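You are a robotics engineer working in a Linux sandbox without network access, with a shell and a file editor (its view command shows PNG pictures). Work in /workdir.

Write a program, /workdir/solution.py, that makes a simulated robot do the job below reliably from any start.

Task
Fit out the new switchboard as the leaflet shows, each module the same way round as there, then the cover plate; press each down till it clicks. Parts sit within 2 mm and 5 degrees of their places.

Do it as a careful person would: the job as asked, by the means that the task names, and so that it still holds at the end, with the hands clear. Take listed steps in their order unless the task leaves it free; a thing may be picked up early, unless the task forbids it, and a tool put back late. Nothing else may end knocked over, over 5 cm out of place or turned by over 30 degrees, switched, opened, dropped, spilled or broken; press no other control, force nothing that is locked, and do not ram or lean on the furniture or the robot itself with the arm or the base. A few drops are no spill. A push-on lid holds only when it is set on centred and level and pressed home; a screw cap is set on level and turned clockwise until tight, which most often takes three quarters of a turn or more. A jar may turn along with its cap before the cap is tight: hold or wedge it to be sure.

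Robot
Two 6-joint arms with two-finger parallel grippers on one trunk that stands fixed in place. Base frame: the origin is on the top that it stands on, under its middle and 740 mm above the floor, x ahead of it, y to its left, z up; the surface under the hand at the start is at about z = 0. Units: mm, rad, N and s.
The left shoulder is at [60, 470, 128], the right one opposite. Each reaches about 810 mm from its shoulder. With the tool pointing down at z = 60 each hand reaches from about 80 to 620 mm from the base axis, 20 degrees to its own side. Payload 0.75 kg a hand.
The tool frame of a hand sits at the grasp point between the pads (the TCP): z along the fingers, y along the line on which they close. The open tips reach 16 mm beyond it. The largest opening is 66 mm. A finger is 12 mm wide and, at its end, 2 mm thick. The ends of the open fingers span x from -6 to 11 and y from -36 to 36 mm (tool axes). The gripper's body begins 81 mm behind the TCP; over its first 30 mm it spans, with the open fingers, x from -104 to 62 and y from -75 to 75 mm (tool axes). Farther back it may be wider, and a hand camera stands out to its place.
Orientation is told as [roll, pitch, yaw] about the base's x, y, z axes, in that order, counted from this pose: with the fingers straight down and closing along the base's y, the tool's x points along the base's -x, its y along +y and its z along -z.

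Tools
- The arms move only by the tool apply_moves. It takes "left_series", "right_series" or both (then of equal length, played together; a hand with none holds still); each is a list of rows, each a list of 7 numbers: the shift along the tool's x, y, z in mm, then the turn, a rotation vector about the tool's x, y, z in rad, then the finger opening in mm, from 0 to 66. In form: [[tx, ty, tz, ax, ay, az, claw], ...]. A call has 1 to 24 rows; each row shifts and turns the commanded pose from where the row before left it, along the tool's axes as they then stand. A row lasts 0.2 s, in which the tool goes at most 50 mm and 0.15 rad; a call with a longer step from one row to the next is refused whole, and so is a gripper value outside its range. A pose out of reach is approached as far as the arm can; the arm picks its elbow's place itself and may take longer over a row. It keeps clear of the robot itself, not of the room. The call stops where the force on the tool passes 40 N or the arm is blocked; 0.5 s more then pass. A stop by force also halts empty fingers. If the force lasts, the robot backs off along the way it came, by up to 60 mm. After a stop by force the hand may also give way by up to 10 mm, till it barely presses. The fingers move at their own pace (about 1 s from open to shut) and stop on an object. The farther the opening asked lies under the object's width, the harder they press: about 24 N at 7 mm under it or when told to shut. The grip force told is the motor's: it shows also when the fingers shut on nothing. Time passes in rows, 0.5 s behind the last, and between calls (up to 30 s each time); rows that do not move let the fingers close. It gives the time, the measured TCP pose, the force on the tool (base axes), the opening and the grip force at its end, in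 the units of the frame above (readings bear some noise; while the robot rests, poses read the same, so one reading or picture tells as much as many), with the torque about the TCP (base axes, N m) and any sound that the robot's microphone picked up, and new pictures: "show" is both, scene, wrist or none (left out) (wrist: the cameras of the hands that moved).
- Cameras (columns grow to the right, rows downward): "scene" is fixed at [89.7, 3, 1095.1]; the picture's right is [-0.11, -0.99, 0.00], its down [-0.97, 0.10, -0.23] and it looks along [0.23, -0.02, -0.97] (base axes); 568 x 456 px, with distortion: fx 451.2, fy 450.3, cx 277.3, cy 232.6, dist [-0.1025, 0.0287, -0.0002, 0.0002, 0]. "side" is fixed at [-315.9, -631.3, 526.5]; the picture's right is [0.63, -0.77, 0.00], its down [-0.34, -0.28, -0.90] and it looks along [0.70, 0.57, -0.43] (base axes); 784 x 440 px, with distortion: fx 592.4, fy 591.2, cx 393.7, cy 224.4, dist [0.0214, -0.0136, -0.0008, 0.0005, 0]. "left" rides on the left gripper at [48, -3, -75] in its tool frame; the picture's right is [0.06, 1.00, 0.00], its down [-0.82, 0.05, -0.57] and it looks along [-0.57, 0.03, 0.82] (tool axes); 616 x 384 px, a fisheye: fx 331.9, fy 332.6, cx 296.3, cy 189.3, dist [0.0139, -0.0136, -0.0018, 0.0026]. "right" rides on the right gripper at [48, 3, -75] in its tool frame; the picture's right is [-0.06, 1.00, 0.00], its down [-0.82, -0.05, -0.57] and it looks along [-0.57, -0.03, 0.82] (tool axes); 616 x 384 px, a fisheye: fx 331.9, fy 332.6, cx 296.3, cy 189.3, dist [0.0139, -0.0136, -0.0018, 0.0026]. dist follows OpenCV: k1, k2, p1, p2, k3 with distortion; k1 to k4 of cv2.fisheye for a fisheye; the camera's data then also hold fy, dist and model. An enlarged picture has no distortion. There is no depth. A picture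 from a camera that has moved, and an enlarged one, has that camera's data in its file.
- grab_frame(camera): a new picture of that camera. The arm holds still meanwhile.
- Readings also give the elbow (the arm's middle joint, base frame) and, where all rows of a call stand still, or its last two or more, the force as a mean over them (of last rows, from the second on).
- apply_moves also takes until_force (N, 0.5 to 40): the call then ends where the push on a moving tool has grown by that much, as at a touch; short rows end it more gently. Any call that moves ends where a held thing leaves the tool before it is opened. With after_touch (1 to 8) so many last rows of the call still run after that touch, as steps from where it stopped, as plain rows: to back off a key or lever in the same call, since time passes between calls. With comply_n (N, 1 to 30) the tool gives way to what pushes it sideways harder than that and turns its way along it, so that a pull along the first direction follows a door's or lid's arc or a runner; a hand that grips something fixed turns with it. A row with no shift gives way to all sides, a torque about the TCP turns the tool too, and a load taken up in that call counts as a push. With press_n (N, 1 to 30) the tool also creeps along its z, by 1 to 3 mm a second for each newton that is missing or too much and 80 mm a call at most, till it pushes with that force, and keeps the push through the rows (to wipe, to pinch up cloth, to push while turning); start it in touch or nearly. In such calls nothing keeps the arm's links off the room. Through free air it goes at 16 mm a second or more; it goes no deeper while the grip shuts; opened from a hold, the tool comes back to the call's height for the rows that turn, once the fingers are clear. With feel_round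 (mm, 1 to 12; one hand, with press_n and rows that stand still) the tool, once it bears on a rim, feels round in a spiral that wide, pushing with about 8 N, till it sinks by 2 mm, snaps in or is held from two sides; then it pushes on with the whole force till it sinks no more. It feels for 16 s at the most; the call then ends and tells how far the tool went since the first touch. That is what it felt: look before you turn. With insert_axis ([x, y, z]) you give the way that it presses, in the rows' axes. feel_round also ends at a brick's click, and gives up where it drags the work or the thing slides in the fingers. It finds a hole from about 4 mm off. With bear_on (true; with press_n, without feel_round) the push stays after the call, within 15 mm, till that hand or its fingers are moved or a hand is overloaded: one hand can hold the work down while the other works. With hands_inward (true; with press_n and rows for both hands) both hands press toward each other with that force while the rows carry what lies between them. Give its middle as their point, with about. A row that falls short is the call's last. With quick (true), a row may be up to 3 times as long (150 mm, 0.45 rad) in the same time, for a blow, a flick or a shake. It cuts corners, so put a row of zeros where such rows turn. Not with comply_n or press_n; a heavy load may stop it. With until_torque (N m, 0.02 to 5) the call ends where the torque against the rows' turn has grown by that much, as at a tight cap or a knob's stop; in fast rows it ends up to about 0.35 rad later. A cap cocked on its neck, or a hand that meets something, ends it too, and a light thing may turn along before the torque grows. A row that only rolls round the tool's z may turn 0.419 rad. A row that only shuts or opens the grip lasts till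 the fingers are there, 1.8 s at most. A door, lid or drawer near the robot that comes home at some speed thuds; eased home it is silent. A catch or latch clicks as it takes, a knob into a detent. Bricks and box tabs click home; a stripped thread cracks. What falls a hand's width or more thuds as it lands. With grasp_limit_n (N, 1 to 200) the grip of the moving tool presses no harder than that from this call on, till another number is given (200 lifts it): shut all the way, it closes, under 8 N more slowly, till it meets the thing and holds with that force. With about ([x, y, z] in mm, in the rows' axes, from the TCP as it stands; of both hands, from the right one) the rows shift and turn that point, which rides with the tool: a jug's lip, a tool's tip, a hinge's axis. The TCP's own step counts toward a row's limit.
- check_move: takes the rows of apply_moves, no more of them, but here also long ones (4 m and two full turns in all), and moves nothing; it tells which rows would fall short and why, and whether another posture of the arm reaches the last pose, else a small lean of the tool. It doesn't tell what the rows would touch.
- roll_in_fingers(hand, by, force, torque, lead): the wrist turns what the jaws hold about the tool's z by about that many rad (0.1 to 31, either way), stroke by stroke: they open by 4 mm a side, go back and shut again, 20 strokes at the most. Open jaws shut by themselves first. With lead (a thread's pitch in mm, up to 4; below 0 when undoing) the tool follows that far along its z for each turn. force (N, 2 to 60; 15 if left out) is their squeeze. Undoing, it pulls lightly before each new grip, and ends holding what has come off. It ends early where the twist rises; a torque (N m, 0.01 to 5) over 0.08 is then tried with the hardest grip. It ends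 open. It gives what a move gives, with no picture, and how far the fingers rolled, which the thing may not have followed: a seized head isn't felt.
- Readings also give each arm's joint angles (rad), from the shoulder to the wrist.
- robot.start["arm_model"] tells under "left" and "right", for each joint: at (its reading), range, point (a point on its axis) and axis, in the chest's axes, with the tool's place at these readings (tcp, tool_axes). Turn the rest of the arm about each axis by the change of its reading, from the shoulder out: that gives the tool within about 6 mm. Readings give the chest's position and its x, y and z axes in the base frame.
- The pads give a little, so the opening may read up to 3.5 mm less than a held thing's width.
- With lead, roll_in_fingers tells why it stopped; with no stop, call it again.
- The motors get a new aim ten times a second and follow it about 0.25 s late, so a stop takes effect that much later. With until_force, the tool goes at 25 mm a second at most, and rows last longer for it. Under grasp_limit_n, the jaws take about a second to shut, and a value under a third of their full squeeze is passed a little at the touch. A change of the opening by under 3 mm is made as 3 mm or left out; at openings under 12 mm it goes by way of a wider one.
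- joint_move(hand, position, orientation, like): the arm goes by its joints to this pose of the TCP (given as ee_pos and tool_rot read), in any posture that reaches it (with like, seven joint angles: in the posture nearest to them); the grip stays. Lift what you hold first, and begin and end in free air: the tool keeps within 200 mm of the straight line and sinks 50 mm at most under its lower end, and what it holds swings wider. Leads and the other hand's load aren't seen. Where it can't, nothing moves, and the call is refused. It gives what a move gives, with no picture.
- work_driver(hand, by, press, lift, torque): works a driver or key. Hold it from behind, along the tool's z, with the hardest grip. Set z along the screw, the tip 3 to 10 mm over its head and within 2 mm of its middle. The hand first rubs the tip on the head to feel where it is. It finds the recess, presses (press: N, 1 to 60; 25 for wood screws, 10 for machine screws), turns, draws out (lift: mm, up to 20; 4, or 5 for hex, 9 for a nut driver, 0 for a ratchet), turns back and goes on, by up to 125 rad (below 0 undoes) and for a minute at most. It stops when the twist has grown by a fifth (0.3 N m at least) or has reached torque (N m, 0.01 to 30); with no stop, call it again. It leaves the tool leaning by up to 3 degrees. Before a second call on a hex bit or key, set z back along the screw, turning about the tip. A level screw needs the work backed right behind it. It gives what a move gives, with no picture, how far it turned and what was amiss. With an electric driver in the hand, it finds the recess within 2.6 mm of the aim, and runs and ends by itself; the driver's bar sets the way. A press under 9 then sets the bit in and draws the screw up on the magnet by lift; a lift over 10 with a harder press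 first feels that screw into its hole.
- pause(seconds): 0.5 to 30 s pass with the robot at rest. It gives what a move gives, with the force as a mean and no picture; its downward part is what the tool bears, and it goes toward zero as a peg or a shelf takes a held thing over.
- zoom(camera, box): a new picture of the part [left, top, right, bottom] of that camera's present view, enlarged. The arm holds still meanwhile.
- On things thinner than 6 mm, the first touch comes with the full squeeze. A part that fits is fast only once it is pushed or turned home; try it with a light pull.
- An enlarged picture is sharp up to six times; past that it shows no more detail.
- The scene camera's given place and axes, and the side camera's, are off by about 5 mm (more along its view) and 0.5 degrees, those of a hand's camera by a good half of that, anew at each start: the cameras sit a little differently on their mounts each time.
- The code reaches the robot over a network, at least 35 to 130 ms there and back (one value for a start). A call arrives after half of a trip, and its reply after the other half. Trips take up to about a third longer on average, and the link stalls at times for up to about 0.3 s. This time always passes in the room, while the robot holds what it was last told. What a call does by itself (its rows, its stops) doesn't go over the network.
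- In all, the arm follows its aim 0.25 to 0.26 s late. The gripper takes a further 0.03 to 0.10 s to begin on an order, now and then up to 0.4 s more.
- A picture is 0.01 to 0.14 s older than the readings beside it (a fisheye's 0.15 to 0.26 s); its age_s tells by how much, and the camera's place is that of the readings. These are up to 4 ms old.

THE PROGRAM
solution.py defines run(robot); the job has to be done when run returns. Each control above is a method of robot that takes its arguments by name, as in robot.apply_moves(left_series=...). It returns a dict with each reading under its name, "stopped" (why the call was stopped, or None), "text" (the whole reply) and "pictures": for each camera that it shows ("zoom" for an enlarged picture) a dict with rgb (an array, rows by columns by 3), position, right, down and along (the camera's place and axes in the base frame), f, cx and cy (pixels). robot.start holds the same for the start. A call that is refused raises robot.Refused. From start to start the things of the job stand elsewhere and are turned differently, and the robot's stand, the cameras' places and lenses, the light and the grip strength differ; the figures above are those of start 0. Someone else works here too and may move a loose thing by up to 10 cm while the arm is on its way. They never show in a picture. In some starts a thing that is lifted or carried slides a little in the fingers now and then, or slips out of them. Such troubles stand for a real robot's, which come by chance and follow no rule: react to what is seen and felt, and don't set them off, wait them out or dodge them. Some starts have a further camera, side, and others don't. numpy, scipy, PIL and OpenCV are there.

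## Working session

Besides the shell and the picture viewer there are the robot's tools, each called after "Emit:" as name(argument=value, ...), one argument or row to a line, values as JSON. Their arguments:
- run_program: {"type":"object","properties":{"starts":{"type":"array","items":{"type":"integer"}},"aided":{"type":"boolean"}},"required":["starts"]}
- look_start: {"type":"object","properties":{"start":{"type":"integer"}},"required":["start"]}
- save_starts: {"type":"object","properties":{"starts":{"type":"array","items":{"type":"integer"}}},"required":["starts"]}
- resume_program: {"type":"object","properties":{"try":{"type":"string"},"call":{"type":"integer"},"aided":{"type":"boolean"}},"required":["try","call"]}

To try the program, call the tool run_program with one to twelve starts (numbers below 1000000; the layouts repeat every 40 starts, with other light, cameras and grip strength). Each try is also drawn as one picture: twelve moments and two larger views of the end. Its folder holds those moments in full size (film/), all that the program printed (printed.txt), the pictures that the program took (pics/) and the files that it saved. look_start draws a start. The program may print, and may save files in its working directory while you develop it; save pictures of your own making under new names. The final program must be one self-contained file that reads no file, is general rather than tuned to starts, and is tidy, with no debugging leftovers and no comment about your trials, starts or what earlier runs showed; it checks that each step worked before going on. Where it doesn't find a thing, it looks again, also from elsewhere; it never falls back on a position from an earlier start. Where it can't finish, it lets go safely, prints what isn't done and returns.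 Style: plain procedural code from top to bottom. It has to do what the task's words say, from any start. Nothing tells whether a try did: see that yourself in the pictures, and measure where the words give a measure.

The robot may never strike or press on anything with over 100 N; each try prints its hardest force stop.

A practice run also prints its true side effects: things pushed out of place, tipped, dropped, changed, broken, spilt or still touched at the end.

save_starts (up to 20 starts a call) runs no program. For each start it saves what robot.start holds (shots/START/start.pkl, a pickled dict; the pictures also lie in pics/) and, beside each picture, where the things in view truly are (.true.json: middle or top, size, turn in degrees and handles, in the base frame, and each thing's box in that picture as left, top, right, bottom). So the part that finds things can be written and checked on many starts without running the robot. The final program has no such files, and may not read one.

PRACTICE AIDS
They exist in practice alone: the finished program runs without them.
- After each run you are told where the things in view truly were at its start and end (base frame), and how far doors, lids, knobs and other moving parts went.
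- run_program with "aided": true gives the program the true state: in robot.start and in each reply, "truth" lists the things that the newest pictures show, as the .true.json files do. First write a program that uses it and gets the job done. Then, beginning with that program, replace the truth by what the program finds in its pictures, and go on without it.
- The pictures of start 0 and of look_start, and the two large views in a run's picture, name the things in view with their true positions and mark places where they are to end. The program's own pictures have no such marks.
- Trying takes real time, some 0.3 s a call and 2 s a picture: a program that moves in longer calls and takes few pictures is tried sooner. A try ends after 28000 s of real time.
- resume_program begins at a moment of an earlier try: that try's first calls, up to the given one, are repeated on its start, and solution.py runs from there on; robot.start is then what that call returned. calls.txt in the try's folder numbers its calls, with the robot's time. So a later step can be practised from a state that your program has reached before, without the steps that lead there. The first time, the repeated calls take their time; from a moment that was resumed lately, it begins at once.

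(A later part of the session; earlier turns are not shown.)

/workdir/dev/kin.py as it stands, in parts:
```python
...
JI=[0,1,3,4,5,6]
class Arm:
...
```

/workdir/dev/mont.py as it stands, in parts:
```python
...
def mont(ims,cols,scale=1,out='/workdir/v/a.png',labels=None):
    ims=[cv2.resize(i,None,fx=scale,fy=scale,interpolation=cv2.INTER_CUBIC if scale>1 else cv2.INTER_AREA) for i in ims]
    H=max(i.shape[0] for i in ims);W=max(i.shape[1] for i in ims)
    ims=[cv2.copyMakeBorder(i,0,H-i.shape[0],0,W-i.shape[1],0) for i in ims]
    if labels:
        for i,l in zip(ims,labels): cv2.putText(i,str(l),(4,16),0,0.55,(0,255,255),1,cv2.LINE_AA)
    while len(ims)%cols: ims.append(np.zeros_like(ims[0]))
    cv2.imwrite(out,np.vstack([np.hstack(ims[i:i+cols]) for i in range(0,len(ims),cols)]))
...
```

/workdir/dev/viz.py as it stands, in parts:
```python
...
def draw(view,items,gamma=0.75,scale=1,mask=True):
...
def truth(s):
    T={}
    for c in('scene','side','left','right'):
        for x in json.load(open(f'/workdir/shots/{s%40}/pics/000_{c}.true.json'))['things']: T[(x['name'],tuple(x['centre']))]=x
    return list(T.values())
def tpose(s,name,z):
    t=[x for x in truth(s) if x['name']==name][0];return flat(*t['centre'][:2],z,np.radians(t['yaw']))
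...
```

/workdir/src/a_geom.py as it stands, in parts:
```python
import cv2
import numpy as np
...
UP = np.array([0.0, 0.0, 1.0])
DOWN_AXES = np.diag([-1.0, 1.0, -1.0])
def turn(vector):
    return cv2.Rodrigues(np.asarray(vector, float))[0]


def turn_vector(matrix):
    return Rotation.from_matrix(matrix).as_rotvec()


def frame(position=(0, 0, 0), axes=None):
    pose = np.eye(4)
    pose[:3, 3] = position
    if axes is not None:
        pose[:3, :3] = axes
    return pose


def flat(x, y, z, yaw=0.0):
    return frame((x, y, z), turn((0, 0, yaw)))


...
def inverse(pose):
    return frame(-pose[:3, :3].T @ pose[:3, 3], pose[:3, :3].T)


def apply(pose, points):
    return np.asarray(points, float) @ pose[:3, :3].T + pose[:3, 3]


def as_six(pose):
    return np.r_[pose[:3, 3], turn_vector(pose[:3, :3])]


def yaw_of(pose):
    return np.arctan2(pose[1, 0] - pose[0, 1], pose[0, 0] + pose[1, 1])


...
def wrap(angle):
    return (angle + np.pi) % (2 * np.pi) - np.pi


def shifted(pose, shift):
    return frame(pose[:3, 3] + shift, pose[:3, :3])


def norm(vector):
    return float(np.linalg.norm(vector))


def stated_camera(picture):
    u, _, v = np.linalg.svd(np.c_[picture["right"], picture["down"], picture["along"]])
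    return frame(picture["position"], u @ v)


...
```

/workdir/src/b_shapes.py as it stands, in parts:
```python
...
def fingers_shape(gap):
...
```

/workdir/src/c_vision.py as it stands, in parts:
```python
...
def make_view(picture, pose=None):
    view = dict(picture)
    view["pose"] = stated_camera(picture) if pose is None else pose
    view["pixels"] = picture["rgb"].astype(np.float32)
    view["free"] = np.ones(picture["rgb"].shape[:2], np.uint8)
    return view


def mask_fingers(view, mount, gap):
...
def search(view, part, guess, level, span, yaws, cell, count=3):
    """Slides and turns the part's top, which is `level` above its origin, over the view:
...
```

View /workdir/start0/pics/000_scene.png

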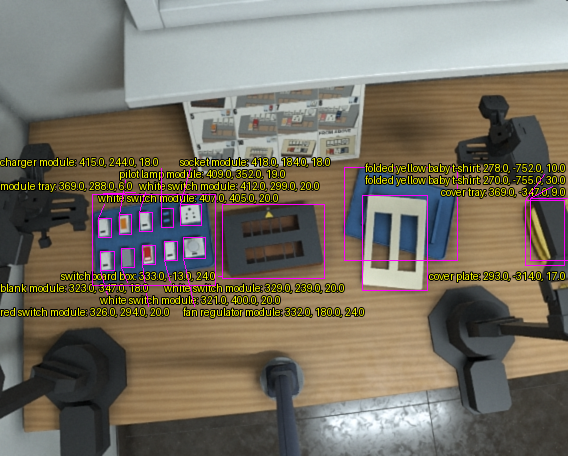

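View /workdir/start0/pics/000_side.png

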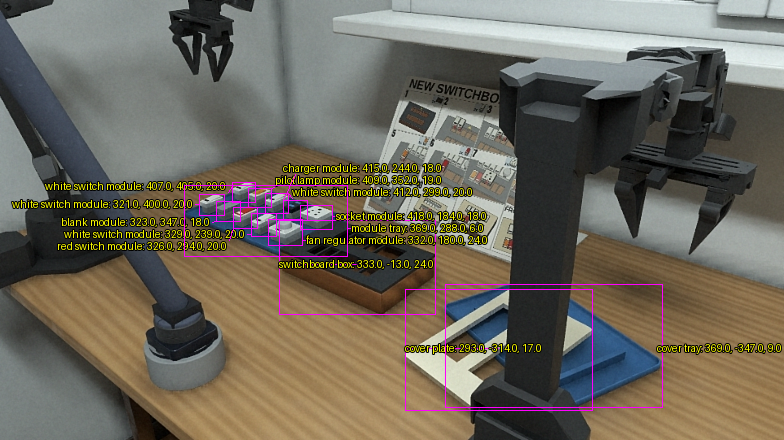

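```bash
cd /workdir && cat solution.py dev/mont.py; nproc; free -g; cat shots/0/pics/000_scene.true.json | head -c 2500; python3 -c "
import pickle
s=pickle.load(open('shots/0/start.pkl','rb'))
print(s.keys()); print(s['arm_model']['left'])"
```

```text
import numpy as np, pickle
from scipy.spatial.transform import Rotation as Rot
np.set_printoptions(precision=2,suppress=True,linewidth=200)
R0=np.diag([-1.,1,-1])
LOG=[]
def T_of(p,rpy):
    T=np.eye(4);T[:3,:3]=Rot.from_euler('xyz',rpy).as_matrix()@R0;T[:3,3]=p;return T
def meas(r,h): return T_of(r[h+'_ee_pos'],r[h+'_tool_rot'])
def rows_to(A,B,g,step=40,rstep=0.12,nmin=1):
    d=B[:3,3]-A[:3,3];w=Rot.from_matrix(A[:3,:3].T@B[:3,:3]).as_rotvec()
    n=int(max(nmin,np.ceil(np.linalg.norm(d)/step),np.ceil(np.linalg.norm(w)/rstep)))
    R=A[:3,:3];rows=[]
    for i in range(n):
        rows.append([*map(float,R.T@d/n),*map(float,w/n),float(g)]);R=R@Rot.from_rotvec(w/n).as_matrix()
    return rows
S={}
def init(robot):
    S['r']=robot
    for h in('left','right'): S[h]=meas(robot.start,h);S[h+'g']=66
    LOG.append(('start',robot.start))
def go(h,B,g=None,tag='',show='none',hold=0,step=40,quiet=False,**kw):
    if g is None:g=S[h+'g']
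    rows=rows_to(S[h],B,g,step)+[[0,0,0,0,0,0,g]]*hold
    while rows:
        r=S['r'].apply_moves(**{h+'_series':rows[:24]},show=show if len(rows)<=24 else 'none',**kw);rows=rows[24:]
    S[h]=B.copy();S[h+'g']=g
    M=meas(r,h)
    LOG.append((tag,r,B.copy()))
    if not quiet: print(tag,f"t={r['time']:.1f}",'cmd',B[:3,3],'err',M[:3,3]-B[:3,3],'rot',np.degrees(Rot.from_matrix(M[:3,:3]@B[:3,:3].T).as_rotvec()),'F',r[h+'_wrist_force'],'gap',r[h+'_finger_gap'],r['stopped'] or '')
    return r
def shift(h,d):
    B=S[h].copy();B[:3,3]+=d;return B
def zoom(c,b,tag=''):
    r=S['r'].zoom(camera=c,box=b);LOG.append((tag,r));return r
def grab(c,tag=''):
    r=S['r'].grab_frame(camera=c);LOG.append((tag,r));return r
def dump(): pickle.dump(LOG,open('log.pkl','wb'))
import numpy as np
from scipy.spatial.transform import Rotation as Rot
JI=[0,1,3,4,5,6]
class Arm:
    def __init__(s,start,h):
        m=start['arm_model'][h];c=np.array([0,0,128.])
        s.q0=np.array(m['at'])[JI];s.p=np.array(m['point'])[JI]+c;a=np.array(m['axis'])[JI];s.a=a/np.linalg.norm(a,axis=1)[:,None]
        s.T=np.eye(4);s.T[:3,:3]=Rot.from_matrix(np.array(m['tool_axes']).T).as_matrix();s.T[:3,3]=np.array(m['tcp'])+c
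    def fk(s,q,jac=False):
        M=np.eye(4);ax=[];pt=[]
        for j in range(6):
            ax.append(M[:3,:3]@s.a[j]);pt.append(M[:3,:3]@s.p[j]+M[:3,3])
            R=Rot.from_rotvec(s.a[j]*(q[j]-s.q0[j])).as_matrix();E=np.eye(4);E[:3,:3]=R;E[:3,3]=s.p[j]-R@s.p[j];M=M@E
        T=M@s.T
        if not jac:return T
        ax=np.array(ax);pt=np.array(pt)
        return T,np.vstack([np.cross(ax,T[:3,3]-pt).T,ax.T])
    def ik(s,T,q):
        q=np.array(q,float)
        for i in range(30):
            F,J=s.fk(q,True);e=np.r_[T[:3,3]-F[:3,3],Rot.from_matrix(T[:3,:3]@F[:3,:3].T).as_rotvec()]
            d=np.linalg.solve(J,e);d*=min(1,0.3/max(1e-9,abs(d).max()));q+=d
            if abs(d).max()<1e-7:break
        return q
def run(robot):
    init(robot);h='left';A=Arm(robot.start,h)
    r=go(h,T_of([300,30,120],[0,0,-np.pi/2]),tag='box',hold=2)
    qc=A.ik(S[h],np.array(r['left_joint angles'])[JI])
    def step(d,tag,hold=0):
        nonlocal qc
        qc=qc+d;r=go(h,A.fk(qc),tag=tag,quiet=True,hold=hold);LOG[-1]=LOG[-1]+(qc.copy(),)
    step(np.zeros(6),'z');step(np.zeros(6),'z',10)
    for j,a in((0,2),(1,4),(2,5),(4,5),(3,5),(5,5)):
        for sg,n in((1,6),(-1,10),(1,4)):
            for k in range(n):
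                d=np.zeros(6);d[j]=sg*a*1e-3;step(d,f'j{j}')
    dump()
import sys,cv2,numpy as np
def mont(ims,cols,scale=1,out='/workdir/v/a.png',labels=None):
    ims=[cv2.resize(i,None,fx=scale,fy=scale,interpolation=cv2.INTER_CUBIC if scale>1 else cv2.INTER_AREA) for i in ims]
    H=max(i.shape[0] for i in ims);W=max(i.shape[1] for i in ims)
    ims=[cv2.copyMakeBorder(i,0,H-i.shape[0],0,W-i.shape[1],0) for i in ims]
    if labels:
        for i,l in zip(ims,labels): cv2.putText(i,str(l),(4,16),0,0.55,(0,255,255),1,cv2.LINE_AA)
    while len(ims)%cols: ims.append(np.zeros_like(ims[0]))
    cv2.imwrite(out,np.vstack([np.hstack(ims[i:i+cols]) for i in range(0,len(ims),cols)]))
if __name__=='__main__':
    mont([cv2.imread(f) for f in sys.argv[3:]],int(sys.argv[1]),float(sys.argv[2]),labels=[f.split('/')[-1][:-4] for f in sys.argv[3:]])
2
               total        used        free      shared  buff/cache   available
Mem:               3           0           3           0           0           3
Swap:              0           0           0
{"time_s": 0.0, "things": [{"name": "switchboard box", "centre": [333.0, -13.0, 24.0], "size": [225.0, 159.0, 47.0], "yaw": -88.0, "tilt": 0, "foot_top_z": [0.0, 47.0], "box": [222, 204, 324, 278]}, {"name": "white switch module", "centre": [407.0, 405.0, 20.0], "size": [23.0, 44.0, 31.0], "yaw": -87.0, "tilt": 0, "foot_top_z": [4.0, 35.0], "box": [98, 218, 111, 237]}, {"name": "white switch module", "centre": [329.0, 239.0, 20.0], "size": [23.0, 44.0, 31.0], "yaw": -87.0, "tilt": 0, "foot_top_z": [4.0, 35.0], "box": [164, 241, 177, 260]}, {"name": "white switch module", "centre": [412.0, 299.0, 20.0], "size": [23.0, 44.0, 31.0], "yaw": -87.0, "tilt": 0, "foot_top_z": [4.0, 35.0], "box": [139, 212, 152, 231]}, {"name": "white switch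 module", "centre": [321.0, 400.0, 20.0], "size": [23.0, 44.0, 31.0], "yaw": -87.0, "tilt": 0, "foot_top_z": [4.0, 35.0], "box": [100, 251, 114, 270]}, {"name": "fan regulator module", "centre": [332.0, 180.0, 24.0], "size": [46.0, 44.0, 39.0], "yaw": -87.0, "tilt": 0, "foot_top_z": [4.0, 43.0], "box": [183, 237, 205, 258]}, {"name": "pilot lamp module", "centre": [409.0, 352.0, 19.0], "size": [23.0, 44.0, 30.0], "yaw": -87.0, "tilt": 0, "foot_top_z": [4.0, 35.0], "box": [119, 214, 131, 234]}, {"name": "red switch module", "centre": [326.0, 294.0, 20.0], "size": [23.0, 44.0, 31.0], "yaw": -87.0, "tilt": 0, "foot_top_z": [4.0, 35.0], "box": [142, 245, 155, 264]}, {"name": "socket module", "centre": [418.0, 184.0, 18.0], "size": [46.0, 44.0, 28.0], "yaw": -87.0, "tilt": 0, "foot_top_z": [4.0, 32.0], "box": [180, 204, 201, 225]}, {"name": "charger module", "centre": [415.0, 244.0, 18.0], "size": [23.0, 44.0, 28.0], "yaw": -87.0, "tilt": 0, "foot_top_z": [4.0, 32.0], "box": [161, 208, 173, 227]}, {"name": "blank module", "centre": [323.0, 347.0, 18.0], "size": [23.0, 44.0, 28.0], "yaw": -87.0, "tilt": 0, "foot_top_z": [4.0, 32.0], "box": [121, 248, 134, 267]}, {"name": "cover plate", "centre": [293.0, -314.0, 17.0], "size": [225.0, 147.0, 8.0], "yaw": -12.0, "tilt": 6, "foot_top_z": [1.0, 34.0], "box": [362, 195, 427, 290]}, {"name": "cover tray", "centre": [369.0, -347.0, 9.0], "size": [260.0, 190.0, 18.0], "yaw": -112.0, "tilt": 0, "foot_top_z": [0.0, 18.0], "box": [344, 167, 457, 260]}, {"name": "module tray", "centre": [369.0, 288.0, 6.0], "size": [300.0, 190.0, 12.0], "yaw": -87.0, "tilt": 0, "foot_top_z": [0.0, 12.0], "box": [92, 194, 215, 285]}, {"name": "folded yellow baby t-shirt", "centre": [270.0, -755.0, 30.0], "size": [dict_keys(['stopped', 'text', 'time', 'left_ee_pos',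 'left_tool_rot', 'left_wrist_force', 'left_torque', 'left_finger_gap', 'left_gripper_force', 'left_joint angles', 'left_elbow', 'right_ee_pos', 'right_tool_rot', 'right_wrist_force', 'right_torque', 'right_finger_gap', 'right_gripper_force', 'right_joint angles', 'right_elbow', 'chest position', 'chest axes', 'pictures', 'arm_model'])
{'at': [0.31521, -0.18937, 0.0, 1.53781, -0.00052, 1.80572, 0.31451], 'range': [[-3.05433, 3.05433], [-1.81514, 1.22173], [0.0, 0.0], [0.03491, 3.10669], [-3.05433, 3.05433], [-1.8326, 2.19911], [-3.05433, 3.05433]], 'point': [[60.0, 470.0, -48.0], [60.0, 470.0, 0.0], [60.0, 470.0, 0.0], [61.9, 469.4, 305.9], [247.4, 408.9, 350.0], [340.1, 378.7, 372.0], [338.9, 379.1, 267.3]], 'axis': [[0.0, 0.0, -1.0], [0.31, 0.9507, 0.0], [0.0, 0.0, 0.0], [0.31, 0.9507, 0.0], [-0.9273, 0.3024, -0.2205], [0.3099, 0.9508, 0.0005], [0.0117, -0.0044, 0.9999]], 'slides': [False, False, False, False, False, False, False], 'tcp': [337.9, 379.5, 172.3], 'tool_axes': [[-0.9999, -0.0003, 0.0109], [-0.0003, 1.0, 0.0044], [-0.0109, 0.0044, -0.9999]]}
```

```bash
cd /workdir && cat > /tmp/r.py <<'E'
exec(open('dev/viz.py').read())
L=np.array([60,470.]);R=np.array([60,-470.])
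for s in range(40):
    B=tpose(s,'switchboard box',47);C=[x for x in truth(s) if x['name']=='cover plate']
    sl=apply(B,[(x,y,0) for _,x,y in LEAFLET])[:,:2]
    dl=np.linalg.norm(sl-L,axis=1);dr=np.linalg.norm(sl-R,axis=1)
    v=B[:2,3]-R;a=np.degrees(np.arccos(abs(v@B[:2,0])/norm(v)))
    vl=B[:2,3]-L;al=np.degrees(np.arccos(abs(vl@B[:2,0])/norm(vl)))
    c=C[0] if C else None
    print(s,'box',B[:2,3].astype(int),int(np.degrees(yaw_of(B))),'maxL %d n>560 %d ang %d'%(dl.max(),(dl>560).sum(),al),'best %d'%np.minimum(dl,dr).max(),'| R %d ang %d L %d'%(norm(v),a,norm(vl)),'| cov',c and (c['centre'],c['yaw'],c['tilt'],int(norm(c['centre'][:2]-R))))
E
python3 /tmp/r.py
```

```text
0 box [333 -13] -88 maxL 611 n>560 5 ang 27 best 560 | R 532 ang 32 L 554 | cov ([293.0, -314.0, 17.0], -12.0, 6, 280)
1 box [296 -33] -168 maxL 603 n>560 5 ang 76 best 540 | R 496 ang 49 L 555 | cov ([427.0, -418.0, 21.0], 160.0, 5, 370)
2 box [237 -29] 43 maxL 584 n>560 2 ang 66 best 517 | R 475 ang 25 L 529 | cov ([329.0, -404.0, 19.0], 30.0, 3, 276)
3 box [335  -8] -179 maxL 609 n>560 5 ang 61 best 555 | R 537 ang 58 L 551 | cov ([205.0, -211.0, 16.0], -175.0, 4, 296)
4 box [315 -15] 9 maxL 599 n>560 5 ang 71 best 536 | R 521 ang 51 L 547 | cov ([316.0, -434.0, 22.0], -82.0, 0, 258)
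5 box [349 -54] 4 maxL 654 n>560 8 ang 65 best 561 | R 506 ang 51 L 598 | cov ([291.0, -362.0, 19.0], 35.0, 7, 255)
6 box [327 -18] -93 maxL 613 n>560 5 ang 31 best 551 | R 524 ang 27 L 556 | cov ([253.0, -337.0, 17.0], -49.0, 6, 234)
7 box [318 -34] -20 maxL 631 n>560 5 ang 42 best 549 | R 506 ang 79 L 566 | cov ([259.0, -376.0, 18.0], -65.0, 8, 220)
8 box [363 -27] -100 maxL 639 n>560 8 ang 41 best 579 | R 536 ang 24 L 582 | cov ([331.0, -430.0, 21.0], 179.0, 4, 273)
9 box [299 -27] -77 maxL 604 n>560 4 ang 12 best 534 | R 503 ang 41 L 551 | cov ([299.0, -396.0, 19.0], -80.0, 5, 250)
10 box [326 -13] 5 maxL 606 n>560 5 ang 66 best 543 | R 528 ang 54 L 551 | cov ([294.0, -336.0, 20.0], -96.0, 2, 269)
11 box [280 -17] 94 maxL 601 n>560 3 ang 20 best 520 | R 503 ang 29 L 534 | cov ([268.0, -303.0, 22.0], -74.0, 0, 266)
12 box [195  25] 103 maxL 526 n>560 0 ang 3 best 499 | R 513 ang 28 L 465 | cov ([260.0, -344.0, 21.0], -28.0, 3, 236)
13 box [251 -32] -69 maxL 596 n>560 3 ang 0 best 509 | R 477 ang 44 L 537 | cov ([441.0, -391.0, 21.0], 105.0, 10, 389)
14 box [259   3] -180 maxL 562 n>560 1 ang 66 best 509 | R 513 ang 67 L 507 | cov ([240.0, -385.0, 22.0], 115.0, 0, 199)
15 box [286  20] 130 maxL 568 n>560 1 ang 13 best 548 | R 539 ang 64 L 503 | cov ([299.0, -343.0, 20.0], 65.0, 5, 270)
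16 box [312 -38] -156 maxL 605 n>560 5 ang 87 best 539 | R 500 ang 35 L 567 | cov ([386.0, -410.0, 18.0], 9.0, 3, 331)
17 box [235 -22] -149 maxL 565 n>560 1 ang 78 best 511 | R 480 ang 37 L 522 | cov ([232.0, -294.0, 18.0], -40.0, 6, 246)
18 box [275  59] -11 maxL 526 n>560 0 ang 51 best 526 | R 571 ang 78 L 463 | cov ([223.0, -304.0, 19.0], -155.0, 4, 232)
19 box [314  18] -10 maxL 581 n>560 2 ang 50 best 540 | R 550 ang 72 L 518 | cov ([396.0, -326.0, 18.0], -166.0, 5, 365)
20 box [373 -19] 172 maxL 644 n>560 7 ang 49 best 597 | R 548 ang 63 L 580 | cov ([310.0, -312.0, 22.0], -128.0, 0, 295)
21 box [368 -45] 91 maxL 667 n>560 9 ang 29 best 572 | R 524 ang 36 L 600 | cov ([285.0, -330.0, 21.0], 3.0, 5, 265)
22 box [307 -24] 164 maxL 616 n>560 5 ang 47 best 557 | R 509 ang 77 L 552 | cov ([309.0, -404.0, 22.0], -162.0, 0, 257)
23 box [326  -8] -90 maxL 604 n>560 4 ang 29 best 553 | R 533 ang 29 L 547 | cov ([252.0, -277.0, 19.0], 6.0, 3, 272)
24 box [244  23] -106 maxL 540 n>560 0 ang 38 best 513 | R 526 ang 4 L 483 | cov ([268.0, -351.0, 21.0], -159.0, 5, 239)
25 box [261  21] -165 maxL 536 n>560 0 ang 80 best 536 | R 530 ang 52 L 491 | cov ([175.0, -248.0, 22.0], 133.0, 0, 250)
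26 box [370 -17] -81 maxL 633 n>560 6 ang 23 best 580 | R 548 ang 43 L 577 | cov ([261.0, -294.0, 20.0], 103.0, 4, 267)
27 box [304 -22] -14 maxL 613 n>560 3 ang 48 best 554 | R 510 ang 76 L 549 | cov ([242.0, -243.0, 15.0], 2.0, 6, 290)
28 box [306  30] -103 maxL 561 n>560 1 ang 42 best 535 | R 557 ang 13 L 504 | cov ([182.0, -269.0, 18.0], -57.0, 7, 235)
29 box [231 -23] 11 maxL 565 n>560 2 ang 81 best 498 | R 478 ang 58 L 521 | cov ([336.0, -323.0, 19.0], 17.0, 3, 312)
30 box [310 -12] -10 maxL 605 n>560 3 ang 52 best 548 | R 521 ang 71 L 542 | cov ([242.0, -239.0, 16.0], -17.0, 6, 294)
31 box [346 -32] 80 maxL 644 n>560 7 ang 39 best 568 | R 523 ang 23 L 577 | cov ([359.0, -417.0, 22.0], 94.0, 8, 303)
32 box [234 -29] 68 maxL 594 n>560 2 ang 41 best 510 | R 474 ang 0 L 528 | cov ([300.0, -400.0, 21.0], 97.0, 3, 250)
33 box [306 -51] 9 maxL 626 n>560 6 ang 73 best 541 | R 485 ang 50 L 576 | cov ([360.0, -394.0, 21.0], 48.0, 6, 309)
34 box [305 -16] 167 maxL 607 n>560 5 ang 50 best 560 | R 515 ang 74 L 544 | cov ([363.0, -386.0, 22.0], -69.0, 0, 314)
35 box [345  -5] -168 maxL 605 n>560 5 ang 71 best 565 | R 545 ang 46 L 553 | cov ([335.0, -335.0, 21.0], 66.0, 3, 306)
36 box [307 -38] -171 maxL 615 n>560 5 ang 73 best 554 | R 497 ang 51 L 564 | cov ([383.0, -394.0, 18.0], -153.0, 4, 331)
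37 box [204  52] -178 maxL 493 n>560 0 ang 72 best 493 | R 541 ang 72 L 442 | cov ([262.0, -295.0, 22.0], 56.0, 0, 267)
38 box [374  11] 177 maxL 618 n>560 5 ang 52 best 579 | R 574 ang 59 L 556 | cov ([283.0, -226.0, 18.0], -176.0, 9, 330)
39 box [187  13] 3 maxL 521 n>560 0 ang 77 best 490 | R 499 ang 72 L 474 | cov ([77.0, -224.0, 17.0], -54.0, 6, 246)
```

```bash
cd /workdir && cat > /tmp/r.py <<'E'
exec(open('dev/viz.py').read())
from kin import *
L=pickle.load(open('runs/007_start0/log.pkl','rb'))
A=Arm(L[0][1],'left')
q0=None
for e in L[2:66]:
    q=np.array(e[1]['left_joint angles'])[JI];qc=e[3]
    if q0 is None:q0=qc;p0=np.array(e[1]['left_ee_pos'])
    print(e[0],np.round((qc-q0)*1e3).astype(int),np.round((q-q0)*1e3).astype(int),np.array(e[1]['left_ee_pos'])-p0)
print(L[5][1]['text'])
E
python3 /tmp/r.py
```

```text
z [0 0 0 0 0 0] [ 1 -3 17 -7 -6  6] [0. 0. 0.]
z [0 0 0 0 0 0] [ 1 -1 15 -7 -4  6] [ 0.2 -0.3  0.2]
j0 [2 0 0 0 0 0] [ 1  2  8 -7  0  6] [ 0.5 -1.   0.4]
j0 [4 0 0 0 0 0] [ 4  2  8 -9 -4  6] [ 0.2 -1.8  0.2]
j0 [6 0 0 0 0 0] [ 8  2  8 -9 -4  6] [-1.4 -3.   0.4]
j0 [8 0 0 0 0 0] [ 8  2  8 -9 -4  6] [-1.3 -3.2  0.4]
j0 [10  0  0  0  0  0] [ 9  2  8 -9 -6  8] [-2.5 -3.9  0.2]
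j0 [12  0  0  0  0  0] [11  4  5 -9  3  6] [-3.6 -3.2  0.5]
j0 [10  0  0  0  0  0] [11  4  3 -9  5  4] [-3.6 -3.3  0.7]
j0 [8 0 0 0 0 0] [ 11   6   3 -10   3   4] [-3.2 -3.4  0.7]
j0 [6 0 0 0 0 0] [ 11   6   3 -10   3   4] [-3.1 -3.8  0.6]
j0 [4 0 0 0 0 0] [ 11   6   3 -10   1   4] [-3.1 -3.8  0.5]
j0 [2 0 0 0 0 0] [  6   6   1 -10   5   4] [-0.6 -2.7  1.2]
j0 [0 0 0 0 0 0] [  4   6   0 -10   5   4] [ 0.2 -2.2  1.2]
j0 [-2  0  0  0  0  0] [  1   6   0 -10   7   3] [ 1.3 -1.4  1.3]
j0 [-4  0  0  0  0  0] [  1   6   0 -10   7   1] [ 1.4 -1.5  1.4]
j0 [-6  0  0  0  0  0] [ -1   6  -2 -10   7  -1] [ 2.5 -1.2  1.5]
j0 [-8  0  0  0  0  0] [-5  7 -2 -9  7 -1] [ 4.4 -0.5  1.5]
j0 [-6  0  0  0  0  0] [-5  7 -2 -9  7  3] [ 4.4 -0.6  1.5]
j0 [-4  0  0  0  0  0] [-5  7 -4 -9  7  4] [ 4.4 -0.6  1.5]
j0 [-2  0  0  0  0  0] [ -1   7  -2 -10   3   4] [ 3.  -2.3  1.6]
j0 [0 0 0 0 0 0] [  1   7  -2 -10   1   4] [ 2.5 -2.5  1.5]
j1 [0 4 0 0 0 0] [  1   7  -2 -10   5   4] [ 2.1 -1.9  1.4]
j1 [0 8 0 0 0 0] [  1   7  -2 -10   5   4] [ 2.1 -1.9  1.3]
j1 [ 0 12  0  0  0  0] [  1  14   0 -10   1   4] [ 2.2 -2.1 -2.7]
j1 [ 0 16  0  0  0  0] [  1  18  -2 -10   5   4] [ 1.9 -1.7 -4.5]
j1 [ 0 20  0  0  0  0] [  1  18   0 -10   0   4] [ 2.3 -2.4 -4.7]
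j1 [ 0 24  0  0  0  0] [  1  27   1 -10   5   4] [ 1.4 -1.2 -9.6]
j1 [ 0 20  0  0  0  0] [  1  27   1 -10   7   4] [ 1.1 -0.9 -9.7]
j1 [ 0 16  0  0  0  0] [ 1 27  0 -9  1  4] [ 1.7 -2.  -9.6]
j1 [ 0 12  0  0  0  0] [ 1 27  1 -9  3  4] [ 1.5 -1.7 -9.6]
j1 [0 8 0 0 0 0] [ 1 27 -4 -9 10  4] [ 1.4 -1.3 -8.3]
j1 [0 4 0 0 0 0] [ 1 27  1 -9 -2  6] [ 2.1 -2.4 -9.6]
j1 [0 0 0 0 0 0] [ 1 27  1 -9  0  6] [ 2.  -2.3 -9.5]
j1 [ 0 -4  0  0  0  0] [ 1 27  0 -9  7  6] [ 1.3 -1.3 -8.6]
j1 [ 0 -8  0  0  0  0] [ 1 25 -6 -9  5  6] [ 1.9 -2.9 -6.6]
j1 [  0 -12   0   0   0   0] [ 1 23 -7 -9  5  6] [ 1.9 -2.7 -5.9]
j1 [  0 -16   0   0   0   0] [ 1 21 -7 -7 10  4] [ 1.6 -1.9 -4.5]
j1 [  0 -12   0   0   0   0] [ 1 18 -7 -9  5 -1] [ 2.2 -3.  -2.2]
j1 [ 0 -8  0  0  0  0] [ 1 16 -7 -9  7  1] [ 2.1 -2.9 -2. ]
j1 [ 0 -4  0  0  0  0] [ 1 16 -7 -9  7  1] [ 2.1 -2.9 -1.9]
j1 [0 0 0 0 0 0] [  1  16  -7 -10   8   1] [ 2.1 -2.5 -1.7]
j2 [0 0 5 0 0 0] [  1  16  -2 -10   1   1] [ 2.2 -2.7 -3.2]
j2 [ 0  0 10  0  0  0] [ 1 16  5 -9  1  1] [ 1.3 -1.1 -5.5]
j2 [ 0  0 15  0  0  0] [  1  16  10 -10   0   1] [ 0.9 -0.1 -6.7]
j2 [ 0  0 20  0  0  0] [ 1 16 15 -9  0  1] [ 0.1  1.  -8.3]
j2 [ 0  0 25  0  0  0] [ 1 16 19 -9  0  1] [-0.3  1.6 -9.3]
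j2 [ 0  0 30  0  0  0] [ 1 16 19 -9  7  1] [-1.   2.9 -9.2]
j2 [ 0  0 25  0  0  0] [  1  16  19 -10   7   1] [-0.8  3.  -9.1]
j2 [ 0  0 20  0  0  0] [  1  16  19 -10   5   1] [-0.7  2.7 -9.1]
j2 [ 0  0 15  0  0  0] [  1  16  14 -10   8   1] [-0.4  2.1 -7.5]
j2 [ 0  0 10  0  0  0] [  1  16  10 -10  12   1] [-0.3  1.6 -6.3]
j2 [0 0 5 0 0 0] [  1  14   8 -10   3   3] [ 0.8  0.  -6.1]
j2 [0 0 0 0 0 0] [  1  14   3 -10   3   3] [ 1.3 -1.  -4.5]
j2 [ 0  0 -5  0  0  0] [  1  16  -7 -10  10   3] [ 1.5 -2.  -1.5]
j2 [  0   0 -10   0   0   0] [  1  16  -9 -10  10   3] [ 1.7 -2.7 -0.4]
j2 [  0   0 -15   0   0   0] [  1  14 -11  -9   1   3] [ 2.7 -4.6 -0.3]
j2 [  0   0 -20   0   0   0] [  1  14 -11  -9   3   3] [ 2.7 -4.5  0. ]
j2 [  0   0 -15   0   0   0] [  1  14 -11  -9   1   3] [ 2.9 -5.   0.2]
j2 [  0   0 -10   0   0   0] [  1  14 -11 -10   1   3] [ 3.2 -4.8  0.5]
j2 [ 0  0 -5  0  0  0] [  2  14 -11 -10   1   4] [ 3.  -4.9  0.5]
j2 [0 0 0 0 0 0] [  2  14   0 -10  -4   3] [ 2.  -3.3 -2.9]
j4 [0 0 0 0 5 0] [ 2 14  0 -9  1  3] [ 1.2 -2.  -3.2]
j4 [ 0  0  0  0 10  0] [ 2 14  0 -9  7  3] [ 0.6 -1.1 -3. ]
time: 9.0
left_ee_pos: [299.6, 31.5, 116.1]
left_tool_rot: [0.003, 0.011, -1.569]
left_wrist_force: [-2.0, 3.0, 0.3]
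left_torque: [0.18, 0.17, 0.05]
left_finger_gap: 66.0
left_gripper_force: 0.0
left_joint angles: [1.075, 0.534, 0.0, 1.169, -0.009, 1.445, -0.494]
left_elbow: [157.0, 291.1, 355.9]
right_ee_pos: [394.9, -469.4, 203.2]
right_tool_rot: [0.0, 0.014, 0.004]
right_wrist_force: [0.8, 0.4, 0.6]
right_torque: [0.06, 0.08, 0.03]
right_finger_gap: 66.0
right_gripper_force: 0.1
right_joint angles: [0.002, -0.066, 0.0, 1.733, 0.0, 1.491, -0.003]
right_elbow: [99.0, -470.0, 430.9]
left joints allow a turn about the tool's z of: [2.443, -3.491]
chest position: [-0.1, -0.0, 128.1]
chest axes: [[1.0, 0.0, 0.0], [0.0, 1.0, 0.0], [0.0, 0.0, 1.0]]
```

```bash
cd /workdir && df -h /workdir /tmp | tail -2; du -sh runs shots; cat > /tmp/r.py <<'E'
exec(open('dev/viz.py').read())
import itertools
ims=[]
for s in range(40):
    st=pickle.load(open(f'shots/{s}/start.pkl','rb'));out=[]
    for h in('left','right'):
        T=frame(st[h+'_ee_pos'],Rotation.from_euler('xyz',st[h+'_tool_rot']).as_matrix()@DOWN_AXES)
        p=st['pictures'][h];M=inverse(T)@stated_camera(p)
        v=make_view(p,np.eye(4));part=fingers_shape(st[h+'_finger_gap']);g=inverse(M)
        t=time.time()
        rs=[fit([v],part,g,[4,4,4,.005,.005,.005],(12,5,2,1.5),start=g@frame(o)) for o in itertools.product((-4,0,4),(-4,0,4),(0,))]
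        r=max(rs,key=lambda r:r['share'])
        out.append('%s %.2f %s %s'%(h[0],r['share'],np.round((inverse(r['pose'])-M)[:3,3],1),np.round(r['doubt'][:3],1)))
        if r['share']<0.8: ims.append(draw(v,[(part,r['pose'])],mask=False)[100:])
    print(s,*out)
print(len(ims))
mont(ims[:9],3,0.8)
E
python3 /tmp/r.py
```

```text
/dev/vda        252G  1.7G   80G   3% /
/dev/vda        252G  1.7G   80G   3% /
115M	runs
183M	shots
0 l 0.95 [-1.  -3.3  0.8] [0.1 0.1 0.1] r 1.00 [-0.9 -1.8  1.3] [0.1 0.1 0.1]
1 l 0.98 [ 3.1 -0.2  0.3] [0.1 0.1 0.2] r 1.00 [ 4.2  1.5 -0.5] [0.1 0.1 0.2]
2 l 0.99 [-1.1 -2.6 -1.9] [0.1 0.1 0.2] r 1.00 [-0.6 -1.9 -3.4] [0.1 0.1 0.2]
3 l 0.90 [-0.3 -2.8 -2.7] [0.1 0.1 0.2] r 0.96 [-0.3  1.5  0.1] [0.1 0.1 0.1]
4 l 0.88 [4.6 1.  1.5] [0.1 0.1 0.2] r 0.97 [-3.2 -2.6  5.2] [0.1 0.1 0.1]
5 l 0.95 [ 1.1 -2.1 -1.8] [0.1 0.1 0.2] r 0.93 [-1.9  1.2  5.5] [0.1 0.1 0.1]
6 l 0.98 [-0.3  1.1 -1.8] [0.1 0.1 0.1] r 1.00 [ 2.   1.  -3.8] [0.1 0.1 0.1]
7 l 0.94 [ 3.8 -3.3 -3.4] [0.1 0.1 0.2] r 1.00 [ 0.2 -2.5 -0.2] [0.1 0.1 0.1]
8 l 0.94 [-0.8  2.6  3. ] [0.1 0.1 0.1] r 0.97 [ 1.4 -1.3  1.8] [0.1 0.1 0.1]
9 l 1.00 [-3.6 -4.  -0.8] [0.1 0.1 0.1] r 1.00 [ 4.5  0.7 -3. ] [0.1 0.1 0.1]
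10 l 0.99 [-0.5 -2.   0.9] [0.1 0.1 0.1] r 0.98 [-1.9  0.4  2.3] [0.1 0.1 0.1]
11 l 0.91 [-2.4 -2.6  3.4] [0.1 0.1 0.1] r 1.00 [-0.   2.5  4.1] [0.1 0.1 0.1]
12 l 1.00 [0.2 1.1 3.2] [0.1 0.1 0.1] r 0.99 [ 1.6 -1.3 -0.2] [0.1 0.1 0.1]
13 l 0.97 [-1.   1.5 -0.6] [0.1 0.1 0.1] r 0.99 [-3.9 -0.4  2.9] [0.1 0.1 0.1]
14 l 0.98 [3.1 0.4 1.5] [0.1 0.1 0.1] r 1.00 [ 0.8 -1.4  0.9] [0.1 0.1 0.1]
15 l 1.00 [-3.   0.5  7. ] [0.1 0.1 0.1] r 1.00 [-0.6 -1.7  1. ] [0.1 0.1 0.1]
16 l 0.92 [-4.2 -0.   0.8] [0.1 0.1 0.2] r 1.00 [ 2.7 -1.3 -4.3] [0.1 0.1 0.2]
17 l 0.93 [ 0.4 -0.1  2.6] [0.1 0.1 0.1] r 0.98 [-3.2  2.7  3.9] [0.1 0.1 0.1]
18 l 0.98 [ 0.3 -0.6 -4.6] [0.1 0.1 0.2] r 1.00 [ 0.3 -0.6 -2.6] [0.1 0.1 0.1]
19 l 0.97 [ 3.6 -1.2 -5.2] [0.1 0.1 0.2] r 1.00 [ 3.4 -2.9 -4.2] [0.1 0.1 0.2]
20 l 0.90 [2.8 0.1 4.4] [0.1 0.1 0.1] r 0.94 [-1.6  0.5  1.9] [0.1 0.1 0.1]
21 l 0.82 [-0.8  5.1  0.2] [0.1 0.1 0.2] r 0.84 [-1.2  0.2  0.9] [0.1 0.1 0.2]
22 l 1.00 [-2.4 -0.8  2.8] [0.1 0.1 0.1] r 1.00 [ 2.3  0.6 -1.6] [0.1 0.1 0.1]
23 l 0.97 [ 4.2  0.4 -4.5] [0.1 0.1 0.2] r 1.00 [ 2.3  0.9 -2.2] [0.1 0.1 0.1]
24 l 0.99 [ 1.5  1.3 -0.3] [0.1 0.1 0.2] r 1.00 [ 2.2  1.1 -2.1] [0.1 0.1 0.1]
25 l 0.95 [ 1.5 -1.6 -1.3] [0.1 0.1 0.2] r 0.99 [3.8 0.1 3.4] [0.1 0.1 0.1]
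26 l 0.91 [-1.7  2.8  0.5] [0.1 0.1 0.2] r 1.00 [0.2 1.5 2.2] [0.1 0.1 0.1]
27 l 0.84 [-4.9  2.2  0.6] [0.1 0.1 0.2] r 0.97 [-0.4 -1.1  0.2] [0.1 0.1 0.1]
28 l 0.96 [-0.9 -1.5 -0.1] [0.1 0.1 0.1] r 1.00 [-0.6  3.6  0.9] [0.1 0.1 0.1]
29 l 0.90 [-2.6 -2.2  4.1] [0.1 0.1 0.1] r 0.95 [-2.  -2.4  4.6] [0.1 0.1 0.1]
30 l 0.98 [ 2.5  0.9 -1. ] [0.1 0.1 0.2] r 1.00 [ 0.3 -0.4  0.6] [0.1 0.1 0.1]
31 l 0.99 [ 3.8  0.6 -4.4] [0.1 0.1 0.2] r 0.79 [ 0.4  0.3 -1. ] [0.1 0.1 0.2]
32 l 0.99 [0.  2.3 2.1] [0.1 0.1 0.1] r 1.00 [ 2.2 -2.6 -2.1] [0.1 0.1 0.1]
33 l 0.98 [0.3 0.8 3.5] [0.1 0.1 0.1] r 0.97 [ 0.2 -0.2 -1. ] [0.1 0.1 0.1]
34 l 0.94 [-4.2 -1.4 -0.3] [0.1 0.1 0.2] r 0.94 [ 2.2 -0.2 -5.9] [0.1 0.1 0.2]
35 l 0.89 [ 0.1  2.3 -4.2] [0.1 0.1 0.2] r 0.88 [-0.  -1.7 -1.2] [0.1 0.1 0.2]
36 l 0.96 [-0.4 -0.9 -1.3] [0.1 0.1 0.1] r 0.99 [-1.7 -1.4  0.9] [0.1 0.1 0.2]
37 l 0.96 [-3.4 -1.4  2.8] [0.1 0.1 0.1] r 1.00 [-3.9 -0.2  4.7] [0.1 0.1 0.1]
38 l 0.91 [ 1.8 -0.3 -0.2] [0.1 0.1 0.2] r 0.98 [ 3.7 -0.7 -0.6] [0.1 0.1 0.1]
39 l 0.96 [ 3.4 -1.9 -3.2] [0.1 0.1 0.2] r 0.97 [2.1 0.1 0.8] [0.1 0.1 0.1]
1
```

```bash
cd /workdir && sed -i 's/^import cv2$/import itertools\nfrom types import SimpleNamespace\n\nimport cv2/' src/a_geom.py && cat > src/d_motion.py <<'E'
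# ---------------------------------------------------------------- moving
# An arm keeps its last readings ("pose", "joints", "gap"), the joint angles it was last
# told to take ("aim") and where each joint stands in its band of friction ("slack").

JOINTS = [0, 1, 3, 4, 5, 6]
BAND = np.array([3.0, 11.0, 4.5, 0.5, 1.5, 2.5]) * 1e-3
OPEN = 66.0


def make_arm(robot, name):
    start, model = robot.start, robot.start["arm_model"][name]
    chest = frame(start["chest position"], np.array(start["chest axes"]).T)
    axes = np.array(model["axis"])[JOINTS] @ chest[:3, :3].T
    tool = frame(model["tcp"], Rotation.from_matrix(np.array(model["tool_axes"]).T).as_matrix())
    arm = SimpleNamespace(robot=robot, name=name, claw=OPEN, slack=np.zeros(6), home=chest @ tool,
                          axes=axes / np.linalg.norm(axes, axis=1, keepdims=True),
                          points=apply(chest, np.array(model["point"])[JOINTS]),
                          at=np.array(model["at"])[JOINTS], limits=np.array(model["range"])[JOINTS])
    note(arm, start)
    arm.aim = solve(arm, arm.pose, arm.joints)
    arm.mount = inverse(arm.pose) @ stated_camera(start["pictures"][name])
    return arm


def note(arm, reply):
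    axes = Rotation.from_euler("xyz", reply[arm.name + "_tool_rot"]).as_matrix() @ DOWN_AXES
    arm.pose = frame(reply[arm.name + "_ee_pos"], axes)
    arm.joints = np.array(reply[arm.name + "_joint angles"])[JOINTS]
    arm.gap = reply[arm.name + "_finger_gap"]


def forward(arm, joints):
    """The tool's pose at these joint angles, and how it changes with each of them."""
    pose, axes, points = np.eye(4), [], []
    for axis, point, angle in zip(arm.axes, arm.points, joints - arm.at):
        axes.append(pose[:3, :3] @ axis)
        points.append(apply(pose, point))
        rotation = turn(axis * angle)
        pose = pose @ frame(point - rotation @ point, rotation)
    pose = pose @ arm.home
    return pose, np.r_[np.cross(axes, pose[:3, 3] - points).T, np.transpose(axes)]


def solve(arm, goal, joints):
    """The joint angles near the given ones that reach the goal, or come nearest to it."""
    for _ in range(40):
        pose, jacobian = forward(arm, joints)
        miss = np.r_[goal[:3, 3] - pose[:3, 3], turn_vector(goal[:3, :3] @ pose[:3, :3].T)]
        if norm(miss[:3]) < 0.01 and norm(miss[3:]) < 1e-4:
            break
        step = np.linalg.lstsq(jacobian, miss, rcond=None)[0]
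        joints = joints + step * min(1, 0.4 / np.abs(step).max())
        joints[2] = max(joints[2], 0.1)
    joints[5] = wrap(joints[5])
    return joints


def waypoints(arm, joints, stride):
    """Poses on the straight way from the aim to these angles, rolling as the wrist allows."""
    a, b = forward(arm, arm.aim)[0], forward(arm, joints)[0]
    roll = joints[5] - arm.aim[5] - (joints[0] - arm.aim[0])
    swing = turn_vector(a[:3, :3].T @ b[:3, :3] @ turn(roll * UP))
    count = int(np.ceil(max(norm(b[:3, 3] - a[:3, 3]) / stride, (abs(roll) + norm(swing)) / 0.14, 1)))
    return [frame(a[:3, 3] + t * (b[:3, 3] - a[:3, 3]), a[:3, :3] @ turn(t * swing) @ turn(-t * roll * UP))
            for t in np.arange(count + 1) / count]


def play(arm, rows, **options):
    for first in range(0, len(rows), 24):
        series = [[*map(float, row), float(arm.claw)] for row in rows[first:first + 24]]
        reply = arm.robot.apply_moves(**{arm.name + "_series": series}, **options)
        note(arm, reply)
        if reply["stopped"]:
            arm.aim = solve(arm, arm.pose, arm.joints)
            break
    return reply


def move(arm, goal, stride=45.0, **options):
    """Moves the tool straight to where it is to be read, allowing for the joints' friction."""
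    now = solve(arm, arm.pose, arm.joints)
    change = solve(arm, goal, now) - now
    side = np.where(np.abs(change) > 0.8e-3, np.sign(change), arm.slack)
    aim = arm.aim + change + (side - arm.slack) * BAND
    poses = waypoints(arm, aim, stride)
    last = solve(arm, poses[-2], aim)
    arm.slack = side if len(poses) == 2 else np.clip(side + (aim - last) / BAND, -1, 1)
    arm.aim = aim
    return play(arm, [as_six(inverse(a) @ b) for a, b in zip(poses, poses[1:])], **options)


def settle(arm, goal, near=1.5, tries=4):
    for _ in range(tries):
        if move(arm, goal)["stopped"]:
            return False
        if norm(goal[:3, 3] - arm.pose[:3, 3]) < near:
            return True
    return False


def set_claw(arm, claw):
    arm.claw = claw
    return play(arm, [np.zeros(6)])


def look(arm):
    view = make_view(arm.robot.grab_frame(camera=arm.name)["pictures"][arm.name], arm.pose @ arm.mount)
    mask_fingers(view, arm.mount, arm.gap)
    return view


def calibrate(arm, picture):
    """Finds where the hand's camera truly sits from where it sees the fingers."""
    view, guess = make_view(picture, np.eye(4)), inverse(arm.mount)
    best = max((fit([view], fingers_shape(arm.gap), guess, [4] * 3 + [0.005] * 3, (12, 5, 2, 1.5),
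                    start=guess @ frame((x, y, 0))) for x, y in itertools.product((-4, 0, 4), repeat=2)),
               key=lambda result: result["share"])
    if best["share"] > 0.7:
        arm.mount = inverse(best["pose"])
    return best["share"] > 0.7


E
cat > dev/hooks.py <<'E'

# ---- dev hooks
import pickle, time as _time
np.set_printoptions(precision=1, suppress=True, linewidth=200)
LOG = []
def show6(T): return np.r_[T[:3,3],np.degrees(Rotation.from_matrix(T[:3,:3]).as_euler('xyz'))]
def dump(): pickle.dump(LOG, open('log.pkl', 'wb'))
E
cat > build.sh <<'E'
#!/bin/sh
# build.sh [extra files]: solution.py = src/*.py + extras
cd /workdir; cat src/*.py "$@" > solution.py; python3 -m py_compile solution.py
E
chmod +x build.sh
cat > dev/e1.py <<'E'
def tool_over(pose, z, flip=0):
    return pose @ frame((0,0,z), DOWN_AXES @ turn(UP*np.pi*flip)) @ frame(-TIP)
def run(robot):
    try: main(robot)
    finally: dump()
def st(arm,tag,r,goal=None):
    print(tag,'t',r['time'],'p',arm.pose[:3,3],'err',(arm.pose[:3,3]-goal[:3,3]) if goal is not None else '','aim-p',forward(arm,arm.aim)[0][:3,3]-arm.pose[:3,3],'F',r[arm.name+'_wrist_force'],'gap',arm.gap,r['stopped'] or '', [l for l in r['text'].split('\n') if not l.startswith(('left','right','chest','time'))])
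def main(robot):
    arm=make_arm(robot,'left');print(calibrate(arm,robot.start['pictures']['left']))
    M=flat(329,239,22,np.radians(-87));B=flat(333,-13,47,np.radians(-88));part=MODULES['white'];flip=0
    for z in(70,30,16):
        g=tool_over(M,z,flip);r=move(arm,g);st(arm,'mv',r,g);r=move(arm,g);st(arm,'mv',r,g)
        v=look(arm)
        c=search(v,part,M,10,(30,30) if z==70 else (6,6),np.radians(np.arange(-10,11,3)),1.0,1)[0]
        f=fit([v],part,c,[8,8,10,.06,.06,.1]);M=f['pose'];LOG.append(('mod',v,f))
        print('module',show6(M),round(f['share'],2),f['doubt'][:3]*10,np.degrees(f['doubt'][3:]))
    for k in range(3):
        r=robot.pause(seconds=0.5);print(r['left_ee_pos'],r['left_joint angles'])
    g=tool_over(M,2,flip);r=move(arm,g);st(arm,'dn',r,g);r=move(arm,g);st(arm,'dn',r,g)
    H=inverse(arm.pose)@M;print('expect',show6(H))
    r=set_claw(arm,0);st(arm,'close',r);print(r['left_gripper_force'])
    g=shifted(arm.pose,70*UP);r=move(arm,g);st(arm,'up',r,g)
    def held(v,H):
        f=fit([v],part,arm.pose@H,[3,3,3,.03,.06,.03]);LOG.append(('held',v,f));H=inverse(arm.pose)@f['pose']
        print('held',show6(H),round(f['share'],2),f['doubt'][:3]*10,np.degrees(f['doubt'][3:]));return H
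    H=held(look(arm),H)
    slot=frame((LEAFLET[0][1],LEAFLET[0][2],0))
    for z in(60,35,24,22,22,22):
        g=B@slot@frame((0,0,z))@inverse(H);r=move(arm,g);st(arm,'mv',r,g)
        if z>30: r=move(arm,g);st(arm,'mv',r,g)
        v=look(arm);H=held(v,H)
        c=search(v,BOXES[0],B,0,(40,40),np.radians(np.arange(-10,11,2)),2.0,1)[0] if z==60 else B
        f=fit([v],BOXES[0],c,[8,8,10,.06,.06,.1],others=[(part,arm.pose@H)]);B=f['pose'];LOG.append(('box',v,f))
        print('box',show6(B),round(f['share'],2),'rel',show6(inverse(B@slot)@arm.pose@H))
    for z in(14,8,3,0,-4,-4,-4,-4):
        g=B@slot@frame((0,0,z))@inverse(H);r=move(arm,g,stride=5);st(arm,'in',r,g)
        print('  rel',show6(inverse(B@slot)@arm.pose@H))
        if z in(14,0):
            v=look(arm);H=held(v,H);f=fit([v],BOXES[0],B,[8,8,10,.06,.06,.1],others=[(part,arm.pose@H)]);B=f['pose'];LOG.append(('box',v,f))
            print('box',show6(B),round(f['share'],2),'rel',show6(inverse(B@slot)@arm.pose@H))
    r=set_claw(arm,52);st(arm,'open',r)
    g=shifted(arm.pose,50*UP);r=move(arm,g);st(arm,'up',r,g)
    v=look(arm);f=fit([v],BOXES[1],B,[8,8,10,.06,.06,.1]);B=f['pose'];LOG.append(('box',v,f))
    f=fit([v],part,B@slot,[3,3,5,.06,.06,.1]);print('final',show6(inverse(B@slot)@f['pose']),f['share'])
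E
./build.sh dev/hooks.py dev/e1.py; python3 - <<'E'
exec(open('/workdir/dev/viz.py').read())
class R: start=pickle.load(open('/workdir/shots/0/start.pkl','rb'))
a=make_arm(R,'left')
for yaw in (-2.5,-1,1,2.5):
    g=flat(300,20,80,yaw)@frame(axes=DOWN_AXES);q=solve(a,g,a.joints);W=waypoints(a,q,45);j=a.aim
    print(q,len(W),max(norm(as_six(inverse(x)@y)[3:]) for x,y in zip(W,W[1:])),np.abs(W[-1]-g).max(),np.array([solve(a,w,q)[5] for w in W[::3]]))
E
```

```text
[ 1.08  0.59  1.19 -0.    1.36 -1.42] 19 0.13888890003223003 0.005499394887692688 [ 0.31  0.09 -0.17 -0.45 -0.75 -1.08 -1.42]
[1.08 0.59 1.19 0.   1.36 0.08] 11 0.10000373937970612 0.0016748004180158205 [0.31 0.34 0.27 0.14]
[1.08 0.59 1.19 0.   1.36 2.08] 11 0.10000874881160103 2.361674307849171e-05 [0.31 0.94 1.47 1.94]
[ 1.08  0.59  1.19 -0.    1.36 -2.7 ] 29 0.13511345836854635 0.00037957386558673534 [ 0.31  0.03 -0.26 -0.56 -0.87 -1.2  -1.53 -1.87 -2.23 -2.58]
```

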